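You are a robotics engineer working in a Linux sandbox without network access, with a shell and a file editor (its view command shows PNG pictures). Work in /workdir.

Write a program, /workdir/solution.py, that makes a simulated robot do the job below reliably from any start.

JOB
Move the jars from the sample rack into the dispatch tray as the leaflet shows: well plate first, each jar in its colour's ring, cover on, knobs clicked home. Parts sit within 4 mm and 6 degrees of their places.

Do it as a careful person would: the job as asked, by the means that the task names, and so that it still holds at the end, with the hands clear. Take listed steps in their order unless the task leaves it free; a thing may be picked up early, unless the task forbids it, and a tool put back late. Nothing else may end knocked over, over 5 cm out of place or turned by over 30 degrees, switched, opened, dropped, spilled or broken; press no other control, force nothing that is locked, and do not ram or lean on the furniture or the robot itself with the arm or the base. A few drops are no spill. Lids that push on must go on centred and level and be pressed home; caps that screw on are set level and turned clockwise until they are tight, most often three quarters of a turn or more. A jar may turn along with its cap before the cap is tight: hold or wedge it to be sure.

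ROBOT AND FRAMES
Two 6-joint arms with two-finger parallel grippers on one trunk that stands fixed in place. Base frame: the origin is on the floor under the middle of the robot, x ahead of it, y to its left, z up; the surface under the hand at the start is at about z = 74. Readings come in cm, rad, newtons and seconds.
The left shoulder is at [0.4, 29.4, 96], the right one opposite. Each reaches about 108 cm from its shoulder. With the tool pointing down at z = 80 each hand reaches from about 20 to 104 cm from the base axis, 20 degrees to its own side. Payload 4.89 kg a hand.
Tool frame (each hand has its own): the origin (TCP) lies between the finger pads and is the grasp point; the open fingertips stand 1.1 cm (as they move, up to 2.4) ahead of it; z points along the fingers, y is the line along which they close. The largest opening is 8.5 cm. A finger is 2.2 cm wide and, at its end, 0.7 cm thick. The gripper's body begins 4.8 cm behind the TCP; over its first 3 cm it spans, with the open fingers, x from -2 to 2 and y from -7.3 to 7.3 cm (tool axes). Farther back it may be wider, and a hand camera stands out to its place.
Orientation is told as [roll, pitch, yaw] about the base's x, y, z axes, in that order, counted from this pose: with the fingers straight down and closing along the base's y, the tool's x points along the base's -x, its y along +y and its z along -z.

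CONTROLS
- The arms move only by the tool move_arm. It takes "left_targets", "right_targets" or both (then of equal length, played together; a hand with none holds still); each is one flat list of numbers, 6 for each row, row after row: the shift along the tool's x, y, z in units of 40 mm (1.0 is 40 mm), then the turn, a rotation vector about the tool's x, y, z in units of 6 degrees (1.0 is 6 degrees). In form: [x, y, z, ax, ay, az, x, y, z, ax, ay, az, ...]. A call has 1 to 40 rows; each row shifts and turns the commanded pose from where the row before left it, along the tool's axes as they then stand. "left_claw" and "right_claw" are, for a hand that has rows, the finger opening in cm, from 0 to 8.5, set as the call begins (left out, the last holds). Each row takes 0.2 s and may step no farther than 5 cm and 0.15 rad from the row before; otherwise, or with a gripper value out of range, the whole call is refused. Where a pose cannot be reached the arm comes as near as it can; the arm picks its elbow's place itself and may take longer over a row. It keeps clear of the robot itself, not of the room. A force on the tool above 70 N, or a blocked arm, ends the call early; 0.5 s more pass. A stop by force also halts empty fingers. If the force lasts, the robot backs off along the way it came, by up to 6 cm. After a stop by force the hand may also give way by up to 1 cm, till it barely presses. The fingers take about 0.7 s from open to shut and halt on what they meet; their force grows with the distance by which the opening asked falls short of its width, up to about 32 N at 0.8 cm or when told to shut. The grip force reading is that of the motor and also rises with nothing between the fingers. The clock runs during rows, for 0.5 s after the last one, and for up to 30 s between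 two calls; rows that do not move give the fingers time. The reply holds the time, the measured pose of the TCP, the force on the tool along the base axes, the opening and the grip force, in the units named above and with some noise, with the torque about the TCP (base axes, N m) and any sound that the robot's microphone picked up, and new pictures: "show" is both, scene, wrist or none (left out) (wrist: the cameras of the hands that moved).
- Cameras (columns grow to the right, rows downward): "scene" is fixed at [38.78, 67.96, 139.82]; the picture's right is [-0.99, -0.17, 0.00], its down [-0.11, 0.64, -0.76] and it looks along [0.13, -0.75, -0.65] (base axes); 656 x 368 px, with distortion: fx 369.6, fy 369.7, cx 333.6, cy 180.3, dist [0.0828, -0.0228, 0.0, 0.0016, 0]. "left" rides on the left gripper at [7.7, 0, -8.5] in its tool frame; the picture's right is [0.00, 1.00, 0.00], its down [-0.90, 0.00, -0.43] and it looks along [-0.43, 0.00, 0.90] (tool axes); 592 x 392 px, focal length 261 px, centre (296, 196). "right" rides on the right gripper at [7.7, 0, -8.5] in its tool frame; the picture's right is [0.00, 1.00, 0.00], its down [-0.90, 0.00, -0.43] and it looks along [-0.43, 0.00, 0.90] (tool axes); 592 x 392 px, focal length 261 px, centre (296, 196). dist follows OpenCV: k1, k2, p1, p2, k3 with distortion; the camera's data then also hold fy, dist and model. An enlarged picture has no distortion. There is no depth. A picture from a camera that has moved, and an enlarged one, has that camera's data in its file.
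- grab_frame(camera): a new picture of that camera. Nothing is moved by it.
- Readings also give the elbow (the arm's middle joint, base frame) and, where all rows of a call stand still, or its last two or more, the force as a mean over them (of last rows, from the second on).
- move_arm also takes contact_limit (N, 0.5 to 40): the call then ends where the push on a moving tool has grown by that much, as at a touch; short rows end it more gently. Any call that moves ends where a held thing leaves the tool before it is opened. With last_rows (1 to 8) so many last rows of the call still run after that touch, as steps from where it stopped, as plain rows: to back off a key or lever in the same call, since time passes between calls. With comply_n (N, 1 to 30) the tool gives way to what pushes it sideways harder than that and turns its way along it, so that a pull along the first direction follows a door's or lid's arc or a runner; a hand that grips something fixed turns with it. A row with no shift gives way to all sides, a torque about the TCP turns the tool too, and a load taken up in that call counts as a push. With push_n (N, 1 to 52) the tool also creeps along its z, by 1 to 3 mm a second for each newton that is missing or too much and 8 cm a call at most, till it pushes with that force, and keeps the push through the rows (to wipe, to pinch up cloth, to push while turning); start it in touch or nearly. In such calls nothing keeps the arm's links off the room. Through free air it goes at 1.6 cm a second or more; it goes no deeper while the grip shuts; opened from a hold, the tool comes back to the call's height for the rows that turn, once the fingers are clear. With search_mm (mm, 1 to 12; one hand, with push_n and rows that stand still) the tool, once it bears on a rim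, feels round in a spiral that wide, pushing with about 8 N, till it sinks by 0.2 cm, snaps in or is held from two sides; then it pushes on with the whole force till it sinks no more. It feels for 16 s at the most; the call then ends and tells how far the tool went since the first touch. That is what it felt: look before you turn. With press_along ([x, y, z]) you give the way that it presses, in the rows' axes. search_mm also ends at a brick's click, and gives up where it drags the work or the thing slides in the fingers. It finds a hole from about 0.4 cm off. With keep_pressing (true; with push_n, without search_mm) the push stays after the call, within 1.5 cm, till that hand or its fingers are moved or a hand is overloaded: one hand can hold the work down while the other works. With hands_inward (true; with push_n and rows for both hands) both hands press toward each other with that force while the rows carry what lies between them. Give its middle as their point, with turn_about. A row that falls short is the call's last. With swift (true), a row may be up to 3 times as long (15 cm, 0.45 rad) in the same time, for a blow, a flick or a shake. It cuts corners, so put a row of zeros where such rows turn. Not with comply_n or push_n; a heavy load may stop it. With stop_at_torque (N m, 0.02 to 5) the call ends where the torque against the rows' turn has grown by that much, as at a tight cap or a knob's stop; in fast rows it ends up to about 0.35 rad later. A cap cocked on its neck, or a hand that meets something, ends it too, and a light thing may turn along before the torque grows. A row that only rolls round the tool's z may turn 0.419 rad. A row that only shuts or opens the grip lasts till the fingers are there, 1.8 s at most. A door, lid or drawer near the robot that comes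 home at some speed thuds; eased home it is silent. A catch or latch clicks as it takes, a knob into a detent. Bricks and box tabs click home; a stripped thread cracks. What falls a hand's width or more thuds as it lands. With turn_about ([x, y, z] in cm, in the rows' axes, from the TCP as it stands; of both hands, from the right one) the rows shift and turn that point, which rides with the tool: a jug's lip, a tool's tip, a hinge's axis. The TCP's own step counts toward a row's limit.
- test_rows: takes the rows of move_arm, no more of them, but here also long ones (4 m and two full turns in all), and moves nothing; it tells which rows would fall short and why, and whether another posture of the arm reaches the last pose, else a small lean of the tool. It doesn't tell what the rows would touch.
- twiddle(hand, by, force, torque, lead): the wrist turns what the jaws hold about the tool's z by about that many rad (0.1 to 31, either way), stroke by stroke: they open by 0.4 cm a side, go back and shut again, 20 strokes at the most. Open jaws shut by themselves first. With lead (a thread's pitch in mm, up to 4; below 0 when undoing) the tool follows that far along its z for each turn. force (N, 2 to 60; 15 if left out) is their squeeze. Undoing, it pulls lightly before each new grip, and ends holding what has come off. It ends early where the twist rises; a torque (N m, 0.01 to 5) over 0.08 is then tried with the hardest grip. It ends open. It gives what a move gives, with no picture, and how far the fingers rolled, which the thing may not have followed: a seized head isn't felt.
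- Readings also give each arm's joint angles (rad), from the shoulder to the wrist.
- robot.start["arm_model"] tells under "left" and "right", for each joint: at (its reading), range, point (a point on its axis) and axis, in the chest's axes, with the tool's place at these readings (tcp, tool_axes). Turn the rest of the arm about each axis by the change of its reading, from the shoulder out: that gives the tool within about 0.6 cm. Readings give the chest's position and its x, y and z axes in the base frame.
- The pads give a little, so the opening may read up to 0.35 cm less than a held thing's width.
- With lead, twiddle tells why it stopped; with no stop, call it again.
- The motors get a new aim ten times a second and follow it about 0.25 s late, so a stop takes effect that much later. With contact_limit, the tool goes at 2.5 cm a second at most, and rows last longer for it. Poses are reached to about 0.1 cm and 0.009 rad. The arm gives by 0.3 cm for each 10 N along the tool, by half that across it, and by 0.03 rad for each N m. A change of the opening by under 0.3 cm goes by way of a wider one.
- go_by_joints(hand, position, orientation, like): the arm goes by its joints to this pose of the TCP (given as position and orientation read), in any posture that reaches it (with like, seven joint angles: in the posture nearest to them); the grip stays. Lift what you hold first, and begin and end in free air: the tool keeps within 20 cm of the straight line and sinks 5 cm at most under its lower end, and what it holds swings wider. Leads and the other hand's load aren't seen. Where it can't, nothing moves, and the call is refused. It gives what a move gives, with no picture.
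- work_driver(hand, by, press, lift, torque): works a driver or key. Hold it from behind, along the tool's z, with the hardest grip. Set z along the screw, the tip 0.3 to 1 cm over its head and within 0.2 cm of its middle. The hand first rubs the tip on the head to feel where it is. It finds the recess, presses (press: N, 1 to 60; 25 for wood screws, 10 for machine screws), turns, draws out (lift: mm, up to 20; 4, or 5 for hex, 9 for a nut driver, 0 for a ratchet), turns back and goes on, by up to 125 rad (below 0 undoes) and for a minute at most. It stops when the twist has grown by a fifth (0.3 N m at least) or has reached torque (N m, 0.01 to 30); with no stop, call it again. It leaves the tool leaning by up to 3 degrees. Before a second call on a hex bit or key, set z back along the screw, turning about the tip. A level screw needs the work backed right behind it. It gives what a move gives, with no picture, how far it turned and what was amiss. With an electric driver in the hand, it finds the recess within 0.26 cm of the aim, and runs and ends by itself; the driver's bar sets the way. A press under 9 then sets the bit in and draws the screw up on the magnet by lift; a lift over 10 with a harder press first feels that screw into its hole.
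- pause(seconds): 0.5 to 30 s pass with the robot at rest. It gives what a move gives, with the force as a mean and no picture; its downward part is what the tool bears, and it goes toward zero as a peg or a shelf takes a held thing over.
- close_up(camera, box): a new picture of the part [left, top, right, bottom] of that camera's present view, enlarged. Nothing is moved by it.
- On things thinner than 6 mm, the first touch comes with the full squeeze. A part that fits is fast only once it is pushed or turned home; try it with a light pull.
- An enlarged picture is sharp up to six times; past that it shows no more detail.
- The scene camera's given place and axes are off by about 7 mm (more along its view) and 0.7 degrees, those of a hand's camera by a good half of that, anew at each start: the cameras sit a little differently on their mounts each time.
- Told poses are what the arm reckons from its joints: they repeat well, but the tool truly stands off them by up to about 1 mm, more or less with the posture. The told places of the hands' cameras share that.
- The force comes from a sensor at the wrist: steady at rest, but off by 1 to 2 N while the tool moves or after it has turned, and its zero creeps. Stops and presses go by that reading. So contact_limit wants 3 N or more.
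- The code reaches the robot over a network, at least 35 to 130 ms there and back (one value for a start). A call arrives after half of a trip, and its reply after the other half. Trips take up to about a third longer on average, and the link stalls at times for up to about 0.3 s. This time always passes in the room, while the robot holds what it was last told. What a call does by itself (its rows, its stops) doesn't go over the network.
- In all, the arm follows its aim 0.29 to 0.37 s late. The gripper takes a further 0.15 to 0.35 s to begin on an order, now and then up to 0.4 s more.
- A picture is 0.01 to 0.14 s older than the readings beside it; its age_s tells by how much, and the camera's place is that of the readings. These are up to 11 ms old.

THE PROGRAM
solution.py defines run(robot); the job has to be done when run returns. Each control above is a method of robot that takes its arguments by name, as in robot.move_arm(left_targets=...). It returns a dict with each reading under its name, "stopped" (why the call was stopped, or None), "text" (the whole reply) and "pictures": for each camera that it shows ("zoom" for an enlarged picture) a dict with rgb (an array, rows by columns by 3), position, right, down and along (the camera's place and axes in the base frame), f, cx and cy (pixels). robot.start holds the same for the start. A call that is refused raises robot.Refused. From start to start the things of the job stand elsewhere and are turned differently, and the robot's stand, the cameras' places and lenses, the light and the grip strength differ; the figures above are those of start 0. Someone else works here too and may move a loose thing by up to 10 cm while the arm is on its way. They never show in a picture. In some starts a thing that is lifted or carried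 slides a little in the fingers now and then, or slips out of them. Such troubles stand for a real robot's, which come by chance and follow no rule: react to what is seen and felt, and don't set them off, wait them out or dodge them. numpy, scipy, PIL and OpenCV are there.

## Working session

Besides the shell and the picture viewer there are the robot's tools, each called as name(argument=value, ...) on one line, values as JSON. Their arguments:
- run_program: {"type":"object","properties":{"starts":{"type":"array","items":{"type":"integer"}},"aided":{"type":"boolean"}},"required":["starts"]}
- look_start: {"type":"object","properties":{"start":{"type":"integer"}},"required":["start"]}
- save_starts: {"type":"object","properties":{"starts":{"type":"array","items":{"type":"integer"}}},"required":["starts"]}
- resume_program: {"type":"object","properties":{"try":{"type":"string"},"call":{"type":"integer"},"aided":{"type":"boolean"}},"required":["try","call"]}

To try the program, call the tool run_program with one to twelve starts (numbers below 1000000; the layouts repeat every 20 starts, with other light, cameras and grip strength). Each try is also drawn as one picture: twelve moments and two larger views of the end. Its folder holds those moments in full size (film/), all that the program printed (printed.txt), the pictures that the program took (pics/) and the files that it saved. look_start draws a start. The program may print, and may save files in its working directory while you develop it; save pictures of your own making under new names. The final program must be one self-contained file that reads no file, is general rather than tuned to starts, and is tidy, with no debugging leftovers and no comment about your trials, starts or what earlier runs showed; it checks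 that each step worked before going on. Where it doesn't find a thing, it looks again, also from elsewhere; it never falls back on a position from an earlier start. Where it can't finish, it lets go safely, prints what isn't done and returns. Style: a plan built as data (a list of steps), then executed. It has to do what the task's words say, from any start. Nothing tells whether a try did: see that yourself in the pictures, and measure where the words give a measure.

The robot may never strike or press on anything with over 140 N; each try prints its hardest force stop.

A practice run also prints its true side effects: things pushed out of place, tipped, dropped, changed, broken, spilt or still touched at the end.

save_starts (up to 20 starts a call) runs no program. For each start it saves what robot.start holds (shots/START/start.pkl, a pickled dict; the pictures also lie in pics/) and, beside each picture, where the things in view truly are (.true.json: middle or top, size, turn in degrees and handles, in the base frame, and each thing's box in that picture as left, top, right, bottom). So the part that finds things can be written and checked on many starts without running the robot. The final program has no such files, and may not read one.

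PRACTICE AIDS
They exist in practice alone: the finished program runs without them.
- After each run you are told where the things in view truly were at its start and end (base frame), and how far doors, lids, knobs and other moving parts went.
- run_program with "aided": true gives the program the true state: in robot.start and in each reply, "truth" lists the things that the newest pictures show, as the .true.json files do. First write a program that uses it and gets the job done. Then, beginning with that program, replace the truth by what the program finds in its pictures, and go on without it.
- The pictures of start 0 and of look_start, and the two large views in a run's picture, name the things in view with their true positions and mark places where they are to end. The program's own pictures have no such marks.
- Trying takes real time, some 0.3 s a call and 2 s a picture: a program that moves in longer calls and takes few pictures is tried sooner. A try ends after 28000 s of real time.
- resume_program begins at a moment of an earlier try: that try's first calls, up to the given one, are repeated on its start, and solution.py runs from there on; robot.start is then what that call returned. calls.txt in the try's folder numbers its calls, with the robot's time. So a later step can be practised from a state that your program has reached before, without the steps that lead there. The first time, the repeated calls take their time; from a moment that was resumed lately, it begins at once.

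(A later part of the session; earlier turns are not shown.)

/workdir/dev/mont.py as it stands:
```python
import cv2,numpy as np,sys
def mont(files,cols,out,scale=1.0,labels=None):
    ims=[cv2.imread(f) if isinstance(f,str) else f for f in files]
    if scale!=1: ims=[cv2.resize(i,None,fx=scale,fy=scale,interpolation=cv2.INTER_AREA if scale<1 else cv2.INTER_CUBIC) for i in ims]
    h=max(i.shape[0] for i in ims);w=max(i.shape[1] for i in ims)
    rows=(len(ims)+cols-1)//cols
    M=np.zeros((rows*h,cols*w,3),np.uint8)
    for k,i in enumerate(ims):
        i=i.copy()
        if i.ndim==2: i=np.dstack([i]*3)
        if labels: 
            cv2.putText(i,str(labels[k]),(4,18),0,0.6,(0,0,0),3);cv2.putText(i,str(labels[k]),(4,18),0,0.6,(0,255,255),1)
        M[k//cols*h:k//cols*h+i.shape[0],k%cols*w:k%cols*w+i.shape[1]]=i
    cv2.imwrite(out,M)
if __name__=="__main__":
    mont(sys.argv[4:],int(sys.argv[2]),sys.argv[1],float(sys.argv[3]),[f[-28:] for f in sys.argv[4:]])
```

View /workdir/view/sc0.png

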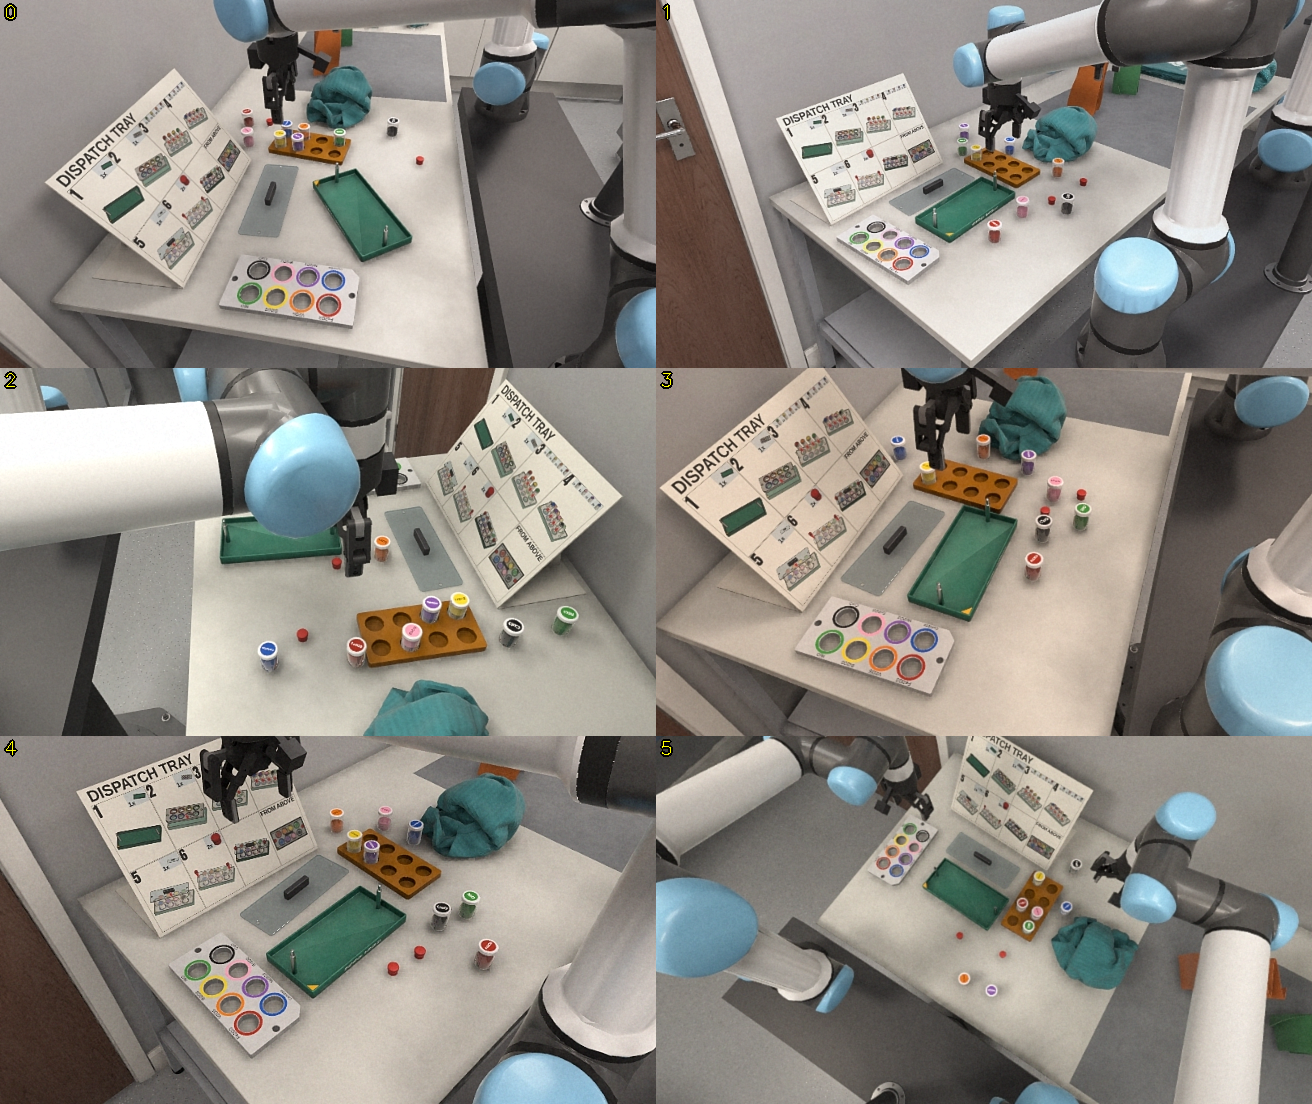

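View /workdir/view/sc1.png

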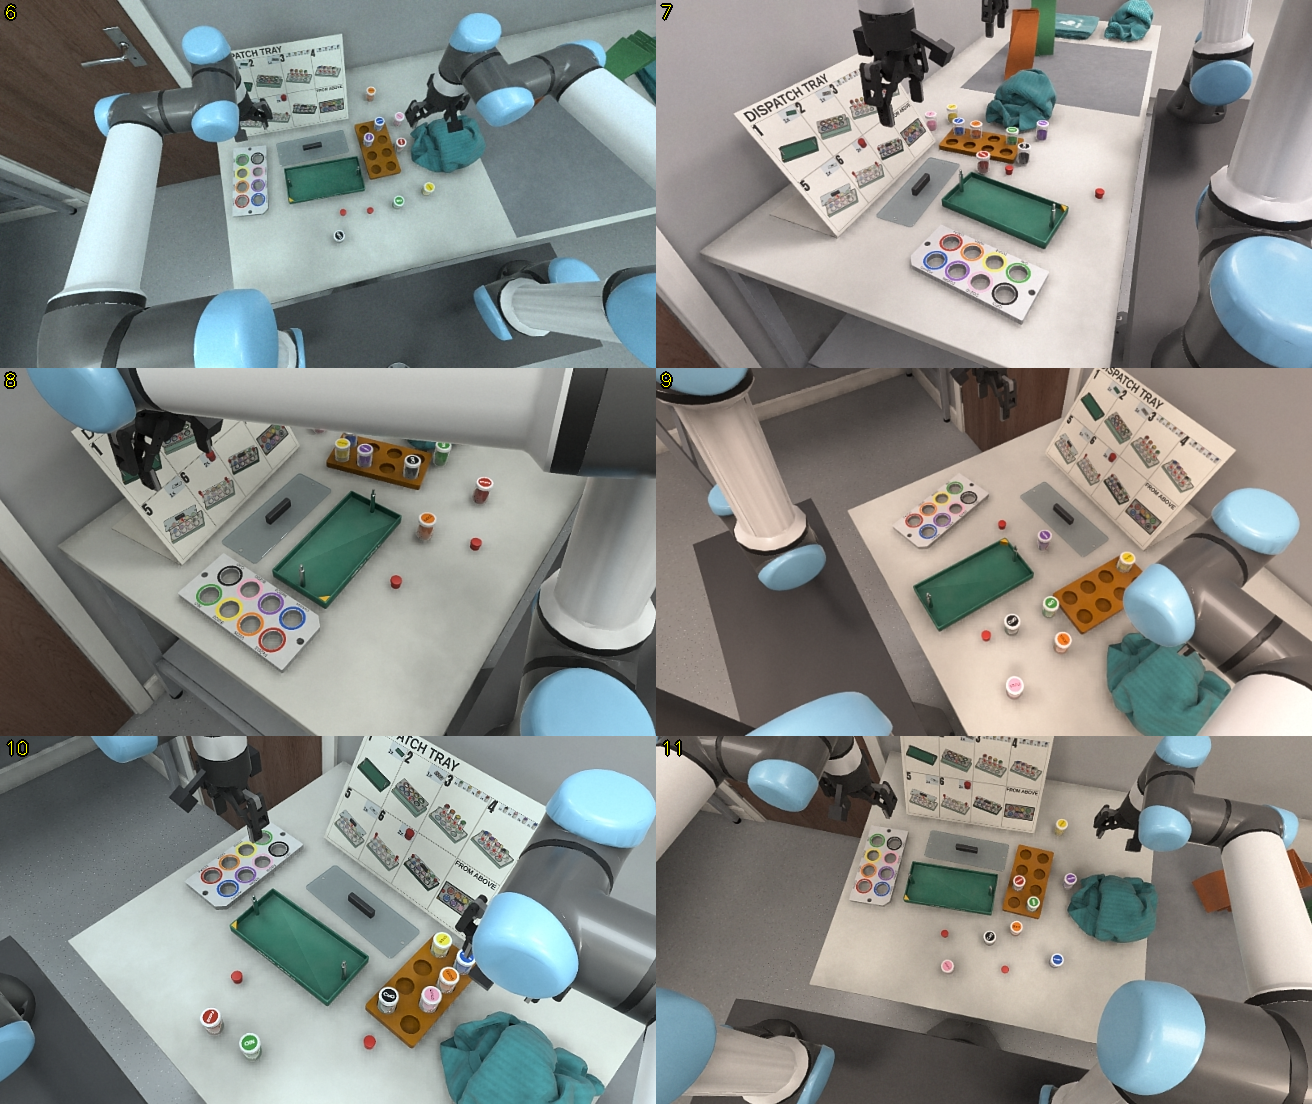

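View /workdir/view/sc2.png

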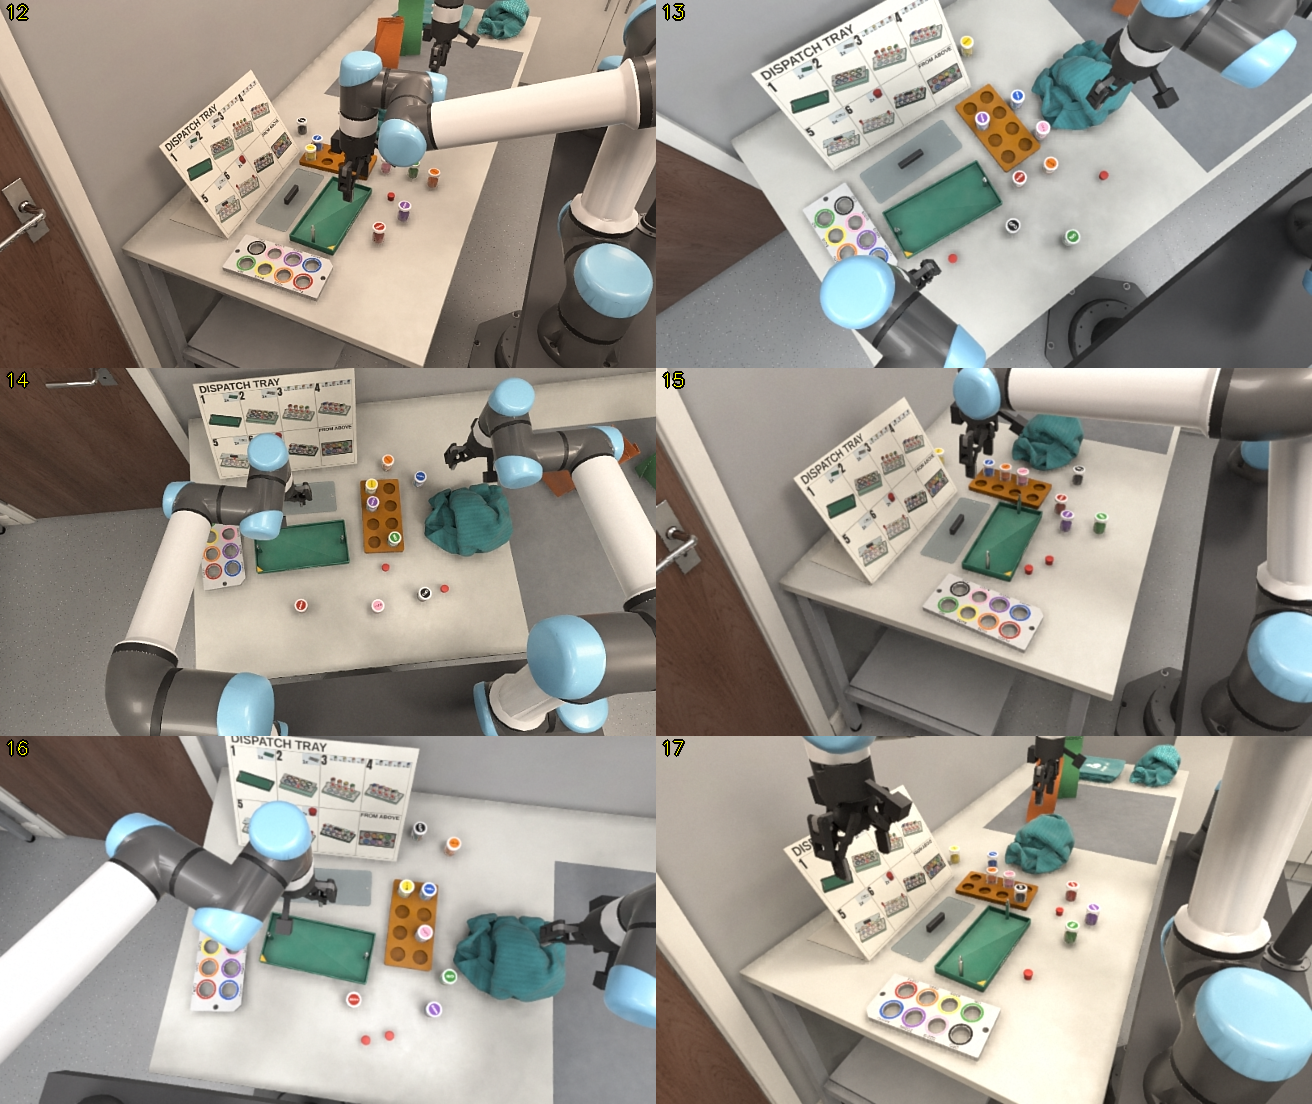

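```bash
cd /workdir; cat > dev/base.py <<'E'
import numpy as np, cv2, pickle, time
from scipy.spatial.transform import Rotation as Rot
R0=np.diag([-1.,1.,-1.])
def ori(roll=0,pitch=0,yaw=0):
    return Rot.from_euler('xyz',[roll,pitch,yaw]).as_matrix()@R0
class Arm:
    def __init__(s,robot,side):
        s.robot=robot;s.side=side;s.take(robot.start);s.p=s.mp.copy();s.R=s.mR.copy()
    def take(s,r):
        s.r=r;s.mp=np.array(r[s.side+'_position']);s.mR=ori(*r[s.side+'_orientation'])
    def rows(s,p,R,step=4.5,astep=0.14):
        p=np.array(p,float)
        rv=Rot.from_matrix(s.R.T@R).as_rotvec()
        n=max(1,int(np.ceil(max(np.linalg.norm(p-s.p)/step,np.linalg.norm(rv)/astep))))
        out=[];Rc=s.R
        for i in range(n):
            out.append(list(Rc.T@(p-s.p)/n/4)+list(np.degrees(rv/n)/6))
            Rc=Rc@Rot.from_rotvec(rv/n).as_matrix()
        return out
    def go(s,p=None,R=None,claw=None,step=4.5,still=0,**kw):
        p=s.p if p is None else np.array(p,float);R=s.R if R is None else R
        rows=s.rows(p,R,step)+[[0]*6]*still
        while rows:
            a={s.side+'_targets':[float(v) for r in rows[:40] for v in r]};rows=rows[40:]
            if claw is not None:a[s.side+'_claw']=claw
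            r=s.robot.move_arm(**a,**kw);s.take(r)
            if r['stopped']:
                print('STOP',r['stopped']);s.p=s.mp.copy();s.R=s.mR.copy();return r
        s.p=p;s.R=R
        return r
SAVED=[]
def keep(name,pic):
    pickle.dump(pic,open(name+'.pkl','wb'))
    cv2.imwrite(name+'.png',pic['rgb'][:,:,::-1])
def proj(c,P):
    d=np.asarray(P,float)-np.array(c['position'])
    z=d@np.array(c['along'])
    return np.stack([c['cx']+c['f']*(d@np.array(c['right']))/z,c['cy']+c['f']*(d@np.array(c['down']))/z],-1)
def zoom(robot,cam,pic,P,half,name):
    u,v=proj(pic,P);H,W=pic['rgb'].shape[:2]
    hh=half*H/W
    u=np.clip(u,half,W-half);v=np.clip(v,hh,H-hh)
    r=robot.close_up(camera=cam,box=[int(u-half),int(v-hh),int(u+half),int(v+hh)])
    keep(name,r['pictures']['zoom']);return r
E
cat dev/base.py > solution.py; cat >> solution.py <<'E'
def run(robot):
    print(robot.start.get('truth'))
    print([a for a in dir(robot)])
    L=Arm(robot,'left')
    def shot(n):
        r=robot.grab_frame(camera='left');keep(n,r['pictures']['left']);return r['pictures']['left']
    r=L.go([58,10,100],ori(0,-0.75,0));print(r['text'])
    p=shot('leaf')
    print({k:v for k,v in p.items() if k!='rgb'})
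    for j,(x,z) in enumerate([(87.5,91),(81,80)]):
        for i,y in enumerate([25.5,15,5,-5.5]):
            r=zoom(robot,'left',p,[x,y,z],62,f'leaf{j}{i}')
    print(r['text'],{k:v for k,v in r['pictures']['zoom'].items() if k!='rgb'},r['pictures']['zoom']['rgb'].shape,r.keys())
    r=L.go([47,4,95],ori(0,0,np.radians(36)));print(r['text'])
    p=shot('tray')
    d=np.array([np.cos(np.radians(126)),np.sin(np.radians(126)),0])
    for s in (-1,1): zoom(robot,'left',p,np.array([43.9,3.9,77.6])+s*11.5*d,70,f'tray{s}')
    r=L.go([54,32,92],ori(0,0,np.radians(90)));print(r['text'])
    p=shot('plate')
    for s in (-1,0,1): zoom(robot,'left',p,np.array([54.2+s*9,27.4,75]),90,f'plate{s}')
    r=L.go([68,2,90],ori(0,0,0));print(r['text'])
    p=shot('cover')
    for s in (-1,0,1): zoom(robot,'left',p,np.array([66.5,2.3+s*10,74.5]),70,f'cover{s}')
    r=L.go([68,2,95],ori(0,0,0))
    r=L.go([32,-20,95],ori(0,0,0))
    r=L.go([32,-20,84],ori(0,0,0));print(r['text'])
    p=shot('knob')
    zoom(robot,'left',p,[29.3,-18.5,75],50,'knobz')
    zoom(robot,'left',p,[37.7,-31.8,76.6],70,'jarz')
E
```

```text
(no output)
```

run_program(starts=[0], aided=true)

```text
start 0: the program ran to its end; ended at 18 s after 30 calls; force stops 0; side effects: none; picture: runs/002_start0/film.png
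truly, at the start (base frame, cm): dispatch tray middle [43.9, 3.9, 77.6], turned 126.0 degrees; well plate middle [54.2, 27.4, 74.7], turned 1.0 degrees; red powder jar middle [83.5, -29.1, 76.6], turned -131.0 degrees; orange powder jar middle [63.8, -23.4, 77.0], turned -120.0 degrees; yellow powder jar middle [69.8, -18.5, 77.0], turned -5.0 degrees; green powder jar middle [52.8, -22.3, 77.0], turned -166.0 degrees; blue powder jar middle [69.2, -24.0, 77.0], turned -97.0 degrees; purple powder jar middle [64.3, -17.9, 77.0], turned -28.0 degrees; pink powder jar middle [79.9, -18.8, 76.6], turned -42.0 degrees; black powder jar middle [37.7, -31.8, 76.6], turned -91.0 degrees; jar cover middle [66.5, 2.3, 75.3], turned -86.0 degrees; press knob middle [77.1, -30.7, 74.9], turned 59.0 degrees; press knob middle [29.3, -18.5, 74.9], turned 54.0 degrees; teal t-shirt middle [56.9, -43.6, 78.6], its own corners (two of the hem, then the upper outer ends) [[66.7, -47.9, 74.2], [63.5, -46.0, 74.1], [66.6, -39.6, 77.1], [66.5, -41.0, 74.4]], the middle of its top edge [51.0, -41.4, 81.9], 12% lying open; leaflet middle [85.7, 10.0, 87.3], turned -89.0 degrees; sample rack middle [61.3, -20.4, 74.8], turned -6.0 degrees
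truly, at the end (base frame, cm): dispatch tray middle [43.9, 3.9, 77.6], turned 126.0 degrees; well plate middle [54.2, 27.4, 74.7], turned 1.0 degrees; red powder jar middle [83.5, -29.1, 76.6], turned -131.0 degrees; orange powder jar middle [63.8, -23.4, 77.0], turned -120.0 degrees; yellow powder jar middle [69.8, -18.5, 77.0], turned -5.0 degrees; green powder jar middle [52.8, -22.3, 77.0], turned -166.0 degrees; blue powder jar middle [69.2, -24.0, 77.0], turned -97.0 degrees; purple powder jar middle [64.3, -17.9, 77.0], turned -28.0 degrees; pink powder jar middle [79.9, -18.8, 76.6], turned -42.0 degrees; black powder jar middle [37.7, -31.8, 76.6], turned -91.0 degrees; jar cover middle [66.5, 2.3, 75.3], turned -86.0 degrees; press knob middle [77.1, -30.7, 74.9], turned 59.0 degrees; press knob middle [29.3, -18.5, 74.9], turned 54.0 degrees; teal t-shirt middle [56.9, -43.6, 78.6], its own corners (two of the hem, then the upper outer ends) [[66.7, -47.9, 74.2], [63.5, -46.0, 74.1], [66.6, -39.6, 77.1], [66.5, -41.0, 74.4]], the middle of its top edge [51.0, -41.4, 81.9], 12% lying open; sample rack middle [61.3, -20.4, 74.8], turned -6.0 degrees
38.22]
left joints allow a turn about the tool's z of: [4.189, -1.92]
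chest position: [0.01, -0.0, 96.01]
chest axes: [[1.0, 0.0, 0.0], [0.0, 1.0, 0.0], [0.0, 0.0, 1.0]]
time_s: 7.8
left_position: [53.98, 31.98, 92.06]
left_orientation: [0.005, 0.003, 1.571]
left_force: [1.3, -1.4, 1.7]
left_ft_torque: [0.35, 0.32, 0.07]
left_gripper_width: 8.51
left_gripper_force: 0.2
left_joint angles: [-0.072, 0.112, 0.0, 2.053, 2.159, 1.569, 1.499]
left_elbow: [10.81, 41.6, 138.21]
right_position: [58.15, -51.13, 100.0]
right_orientation: [-0.003, 0.002, 0.005]
right_force: [-0.1, 0.1, -0.2]
right_ft_torque: [0.01, -0.02, 0.0]
right_gripper_width: 8.51
right_gripper_force: 0.0
right_joint angles: [-0.428, 0.108, 0.0, 1.829, 1.937, 1.574, -0.433]
right_elbow: [10.5, -43.29, 138.22]
left joints allow a turn about the tool's z of: [4.538, -1.571]
chest position: [0.01, -0.0, 96.01]
chest axes: [[1.0, 0.0001, 0.0], [-0.0001, 1.0, 0.0], [0.0, 0.0, 1.0]]
time_s: 11.4
left_position: [67.97, 1.95, 89.92]
left_orientation: [-0.002, 0.003, -0.002]
left_force: [-0.3, 0.0, -0.4]
left_ft_torque: [-0.01, -0.03, 0.01]
left_gripper_width: 8.51
left_gripper_force: 0.0
left_joint angles: [0.389, 0.67, 0.0, 1.297, 1.965, 1.567, 0.389]
left_elbow: [30.2, 31.3, 129.31]
right_position: [58.14, -51.15, 99.99]
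right_orientation: [-0.003, 0.002, 0.005]
right_force: [-0.1, 0.3, -0.2]
right_ft_torque: [-0.01, -0.02, 0.0]
right_gripper_width: 8.51
right_gripper_force: 0.1
right_joint angles: [-0.428, 0.108, 0.0, 1.829, 1.937, 1.576, -0.433]
right_elbow: [10.5, -43.29, 138.22]
left joints allow a turn about the tool's z of: [3.316, -2.618]
chest position: [0.01, -0.0, 96.01]
chest axes: [[1.0, -0.0001, 0.0], [0.0001, 1.0, 0.0], [0.0, 0.0, 1.0]]
time_s: 17.2
left_position: [32.02, -19.97, 83.95]
left_orientation: [0.0, 0.0, 0.0]
left_force: [-0.1, 0.0, 0.4]
left_ft_torque: [-0.01, 0.0, 0.01]
left_gripper_width: 8.51
left_gripper_force: 0.0
left_joint angles: [0.972, 0.602, 0.0, 1.593, 2.194, 1.571, 0.974]
left_elbow: [18.99, 21.7, 131.0]
right_position: [58.14, -51.13, 100.0]
right_orientation: [-0.003, 0.002, 0.005]
right_force: [0.1, 0.0, -0.4]
right_ft_torque: [0.01, 0.03, -0.01]
right_gripper_width: 8.51
right_gripper_force: 0.1
right_joint angles: [-0.428, 0.108, 0.0, 1.829, 1.937, 1.574, -0.433]
right_elbow: [10.5, -43.29, 138.22]
left joints allow a turn about the tool's z of: [4.014, -2.094]
chest position: [0.01, -0.0, 96.01]
chest axes: [[1.0, 0.0, 0.0], [0.0, 1.0, 0.0], [0.0, 0.0, 1.0]]
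```

```bash
cd /workdir; ls -R runs/002_start0 | head -120; grep -v '^left_\|^right_\|^chest' runs/002_start0/printed.txt | cut -c1-1500; cat runs/002_start0/calls.txt | cut -c1-200|head -20
```

```text
runs/002_start0:
calls.txt
cover-1.pkl
cover-1.png
cover.pkl
cover.png
cover0.pkl
cover0.png
cover1.pkl
cover1.png
film
film.png
jarz.pkl
jarz.png
knob.pkl
knob.png
knobz.pkl
knobz.png
leaf.pkl
leaf.png
leaf00.pkl
leaf00.png
leaf01.pkl
leaf01.png
leaf02.pkl
leaf02.png
leaf03.pkl
leaf03.png
leaf10.pkl
leaf10.png
leaf11.pkl
leaf11.png
leaf12.pkl
leaf12.png
leaf13.pkl
leaf13.png
pics
plate-1.pkl
plate-1.png
plate.pkl
plate.png
plate0.pkl
plate0.png
plate1.pkl
plate1.png
printed.txt
solution.py
tray-1.pkl
tray-1.png
tray.pkl
tray.png
tray1.pkl
tray1.png

runs/002_start0/film:
00_0s.png
01_0s.png
02_5s.png
03_5s.png
04_5s.png
05_11s.png
06_11s.png
07_17s.png
08_17s.png
09_17s.png
10_18s.png
11_18s.png

runs/002_start0/pics:
000_left.json
000_left.png
000_right.json
000_right.png
000_scene.json
000_scene.png
002_left.json
002_left.png
003_zoom.json
003_zoom.png
004_zoom.json
004_zoom.png
005_zoom.json
005_zoom.png
006_zoom.json
006_zoom.png
007_zoom.json
007_zoom.png
008_zoom.json
008_zoom.png
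009_zoom.json
009_zoom.png
010_zoom.json
010_zoom.png
013_left.json
013_left.png
014_zoom.json
014_zoom.png
015_zoom.json
015_zoom.png
017_left.json
017_left.png
018_zoom.json
018_zoom.png
019_zoom.json
019_zoom.png
020_zoom.json
020_zoom.png
023_left.json
023_left.png
024_zoom.json
024_zoom.png
025_zoom.json
025_zoom.png
026_zoom.json
026_zoom.png
031_left.json
031_left.png
032_zoom.json
032_zoom.png
033_zoom.json
[{'name': 'dispatch tray', 'centre': [43.9, 3.9, 77.6], 'size': [26.8, 13.0, 7.2], 'yaw': 126.0, 'tilt': 0, 'foot_top_z': [74.0, 81.2]}, {'name': 'well plate', 'centre': [54.2, 27.4, 74.7], 'size': [25.8, 12.0, 1.4], 'yaw': 1.0, 'tilt': 0, 'foot_top_z': [74.0, 75.4]}, {'name': 'red powder jar', 'centre': [83.5, -29.1, 76.6], 'size': [3.6, 3.6, 5.2], 'yaw': -131.0, 'tilt': 0, 'foot_top_z': [74.0, 79.2]}, {'name': 'orange powder jar', 'centre': [63.8, -23.4, 77.0], 'size': [3.6, 3.6, 5.2], 'yaw': -120.0, 'tilt': 0, 'foot_top_z': [74.4, 79.6]}, {'name': 'yellow powder jar', 'centre': [69.8, -18.5, 77.0], 'size': [3.6, 3.6, 5.2], 'yaw': -5.0, 'tilt': 0, 'foot_top_z': [74.4, 79.6]}, {'name': 'green powder jar', 'centre': [52.8, -22.3, 77.0], 'size': [3.6, 3.6, 5.2], 'yaw': -166.0, 'tilt': 0, 'foot_top_z': [74.4, 79.6]}, {'name': 'blue powder jar', 'centre': [69.2, -24.0, 77.0], 'size': [3.6, 3.6, 5.2], 'yaw': -97.0, 'tilt': 0, 'foot_top_z': [74.4, 79.6]}, {'name': 'purple powder jar', 'centre': [64.3, -17.9, 77.0], 'size': [3.6, 3.6, 5.2], 'yaw': -28.0, 'tilt': 0, 'foot_top_z': [74.4, 79.6]}, {'name': 'pink powder jar', 'centre': [79.9, -18.8, 76.6], 'size': [3.6, 3.6, 5.2], 'yaw': -42.0, 'tilt': 0, 'foot_top_z': [74.0, 79.2]}, {'name': 'black powder jar', 'centre': [37.7, -31.8, 76.6], 'size': [3.6, 3.6, 5.2], 'yaw': -91.0, 'tilt': 0, 'foot_top_z': [74.0, 79.2]},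 {'name': 'jar cover', 'centre': [66.5, 2.3, 75.3], 'size': [25.8, 9.6, 2.6], 'yaw': -86.0, 'tilt': 0, 'foot_top_z': [7
['Refused', '__class__', '__delattr__', '__dict__', '__dir__', '__doc__', '__eq__', '__firstlineno__', '__format__', '__ge__', '__getattr__', '__getattribute__', '__getstate__', '__gt__', '__hash__', '__init__', '__init_subclass__', '__le__', '__lt__', '__module__', '__ne__', '__new__', '__reduce__', '__reduce_ex__', '__repr__', '__setattr__', '__sizeof__', '__static_attributes__', '__str__', '__subclasshook__', '__weakref__', '_answer', '_n', 'start']
time_s: 1.9
left joints allow a turn about the tool's z of: [3.316, -2.618]
{'position': array([ 46.72,  10.05, 101.  ]), 'right': array([-0.0029,  1.    ,  0.0017]), 'down': array([ 3.697e-01, -6.000e-04,  9.291e-01]), 'along': array([ 0.9291,  0.0032, -0.3697]), 'f': 261.4, 'cx': 296.0, 'cy': 196.0, 'age_s': 0.021}
4.77 times; it has an f, cx and cy of its own {'position': array([ 46.73,  10.02, 101.03]), 'right': array([-0.0034,  1.    ,  0.0026]), 'down': array([ 0.3705, -0.0012,  0.9288]), 'along': array([ 0.9288,  0.004 , -0.3705]), 'f': 1248.1, 'cx': 792.5, 'cy': 415.6, 'age_s': 0.034} (392, 592, 3) dict_keys(['stopped', 'text', '4.77 times; it has an f, cx and cy of its own', 'truth', 'pictures'])
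time_s: 5.2
left joints allow a turn about the tool's z of: [4.189, -1.92]
time_s: 7.8
left joints allow a turn about the tool's z of: [4.538, -1.571]
time_s: 11.4
left joints allow a turn about the tool's z of: [3.316, -2.618]
time_s: 17.2
left joints allow a turn about the tool's z of: [4.014, -2.094]
1 1.9 s move_arm
2 2.0 s grab_frame
3 2.2 s close_up
4 2.3 s close_up
5 2.4 s close_up
6 2.5 s close_up
7 2.7 s close_up
8 2.8 s close_up
9 2.9 s close_up
10 3.0 s close_up
11 5.2 s move_arm
12 5.3 s grab_frame
13 5.5 s close_up
14 5.6 s close_up
15 7.8 s move_arm
16 7.8 s grab_frame
17 8.0 s close_up
18 8.1 s close_up
19 8.2 s close_up
20 11.4 s move_arm
```

View /workdir/runs/002_start0/film.png

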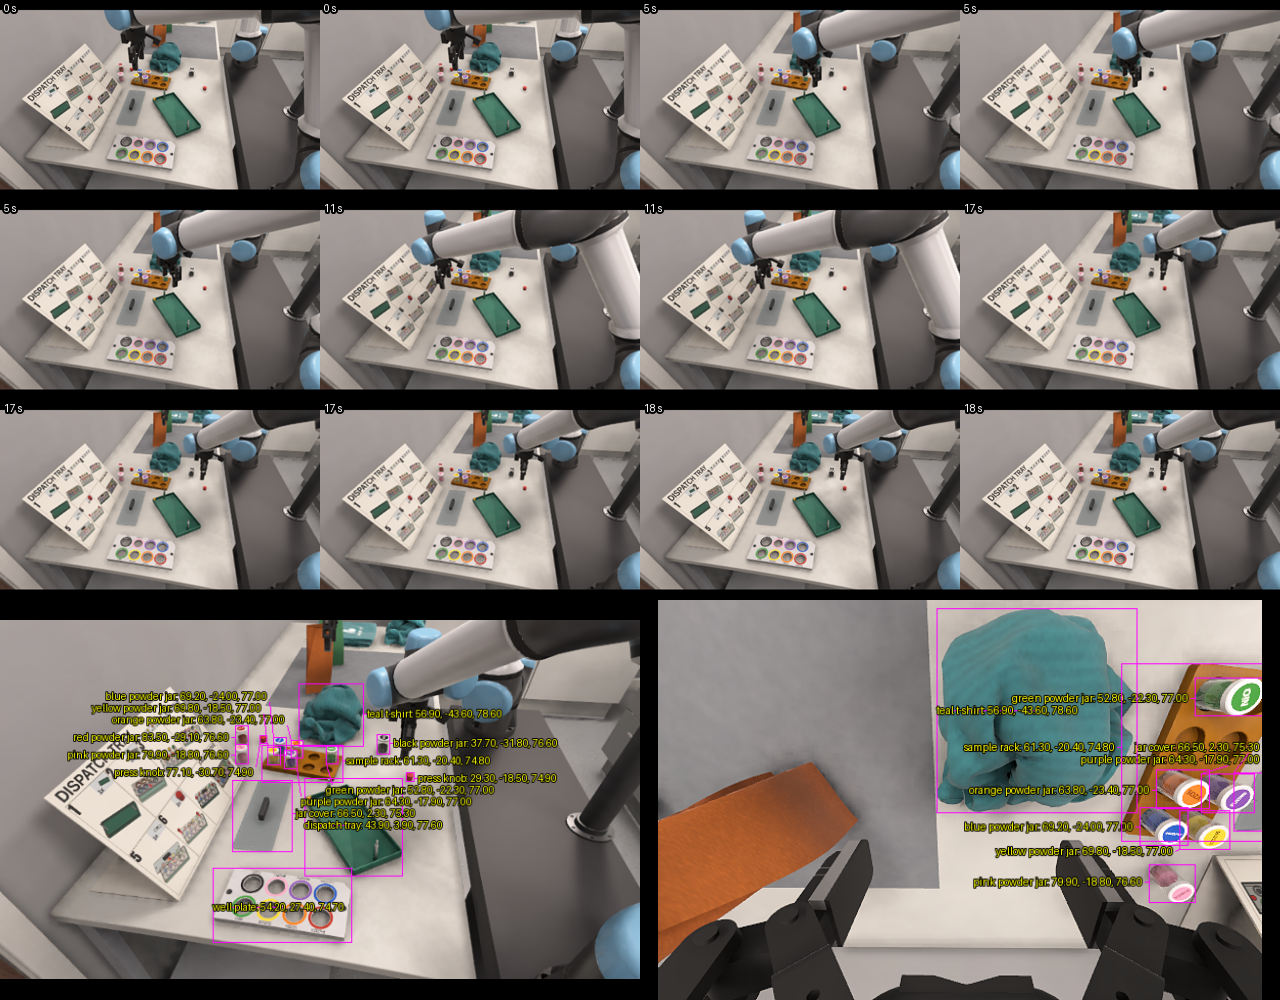

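```bash
cd /workdir; python3 - <<'E'
import sys,cv2
sys.path.insert(0,'dev')
from mont import mont
d='runs/002_start0/'
mont([cv2.imread(d+n+'.png')[::-1,::-1] for n in ['leaf']+[f'leaf{j}{i}' for j in range(2) for i in range(4)]],3,'view/a.png')
mont([d+n+'.png' for n in 'tray tray-1 tray1 plate plate-1 plate1'.split()],3,'view/b.png')
mont([d+n+'.png' for n in 'cover cover-1 cover0 cover1 knob knobz jarz plate0'.split()],3,'view/c.png')
E
```

```text
(no output)
```

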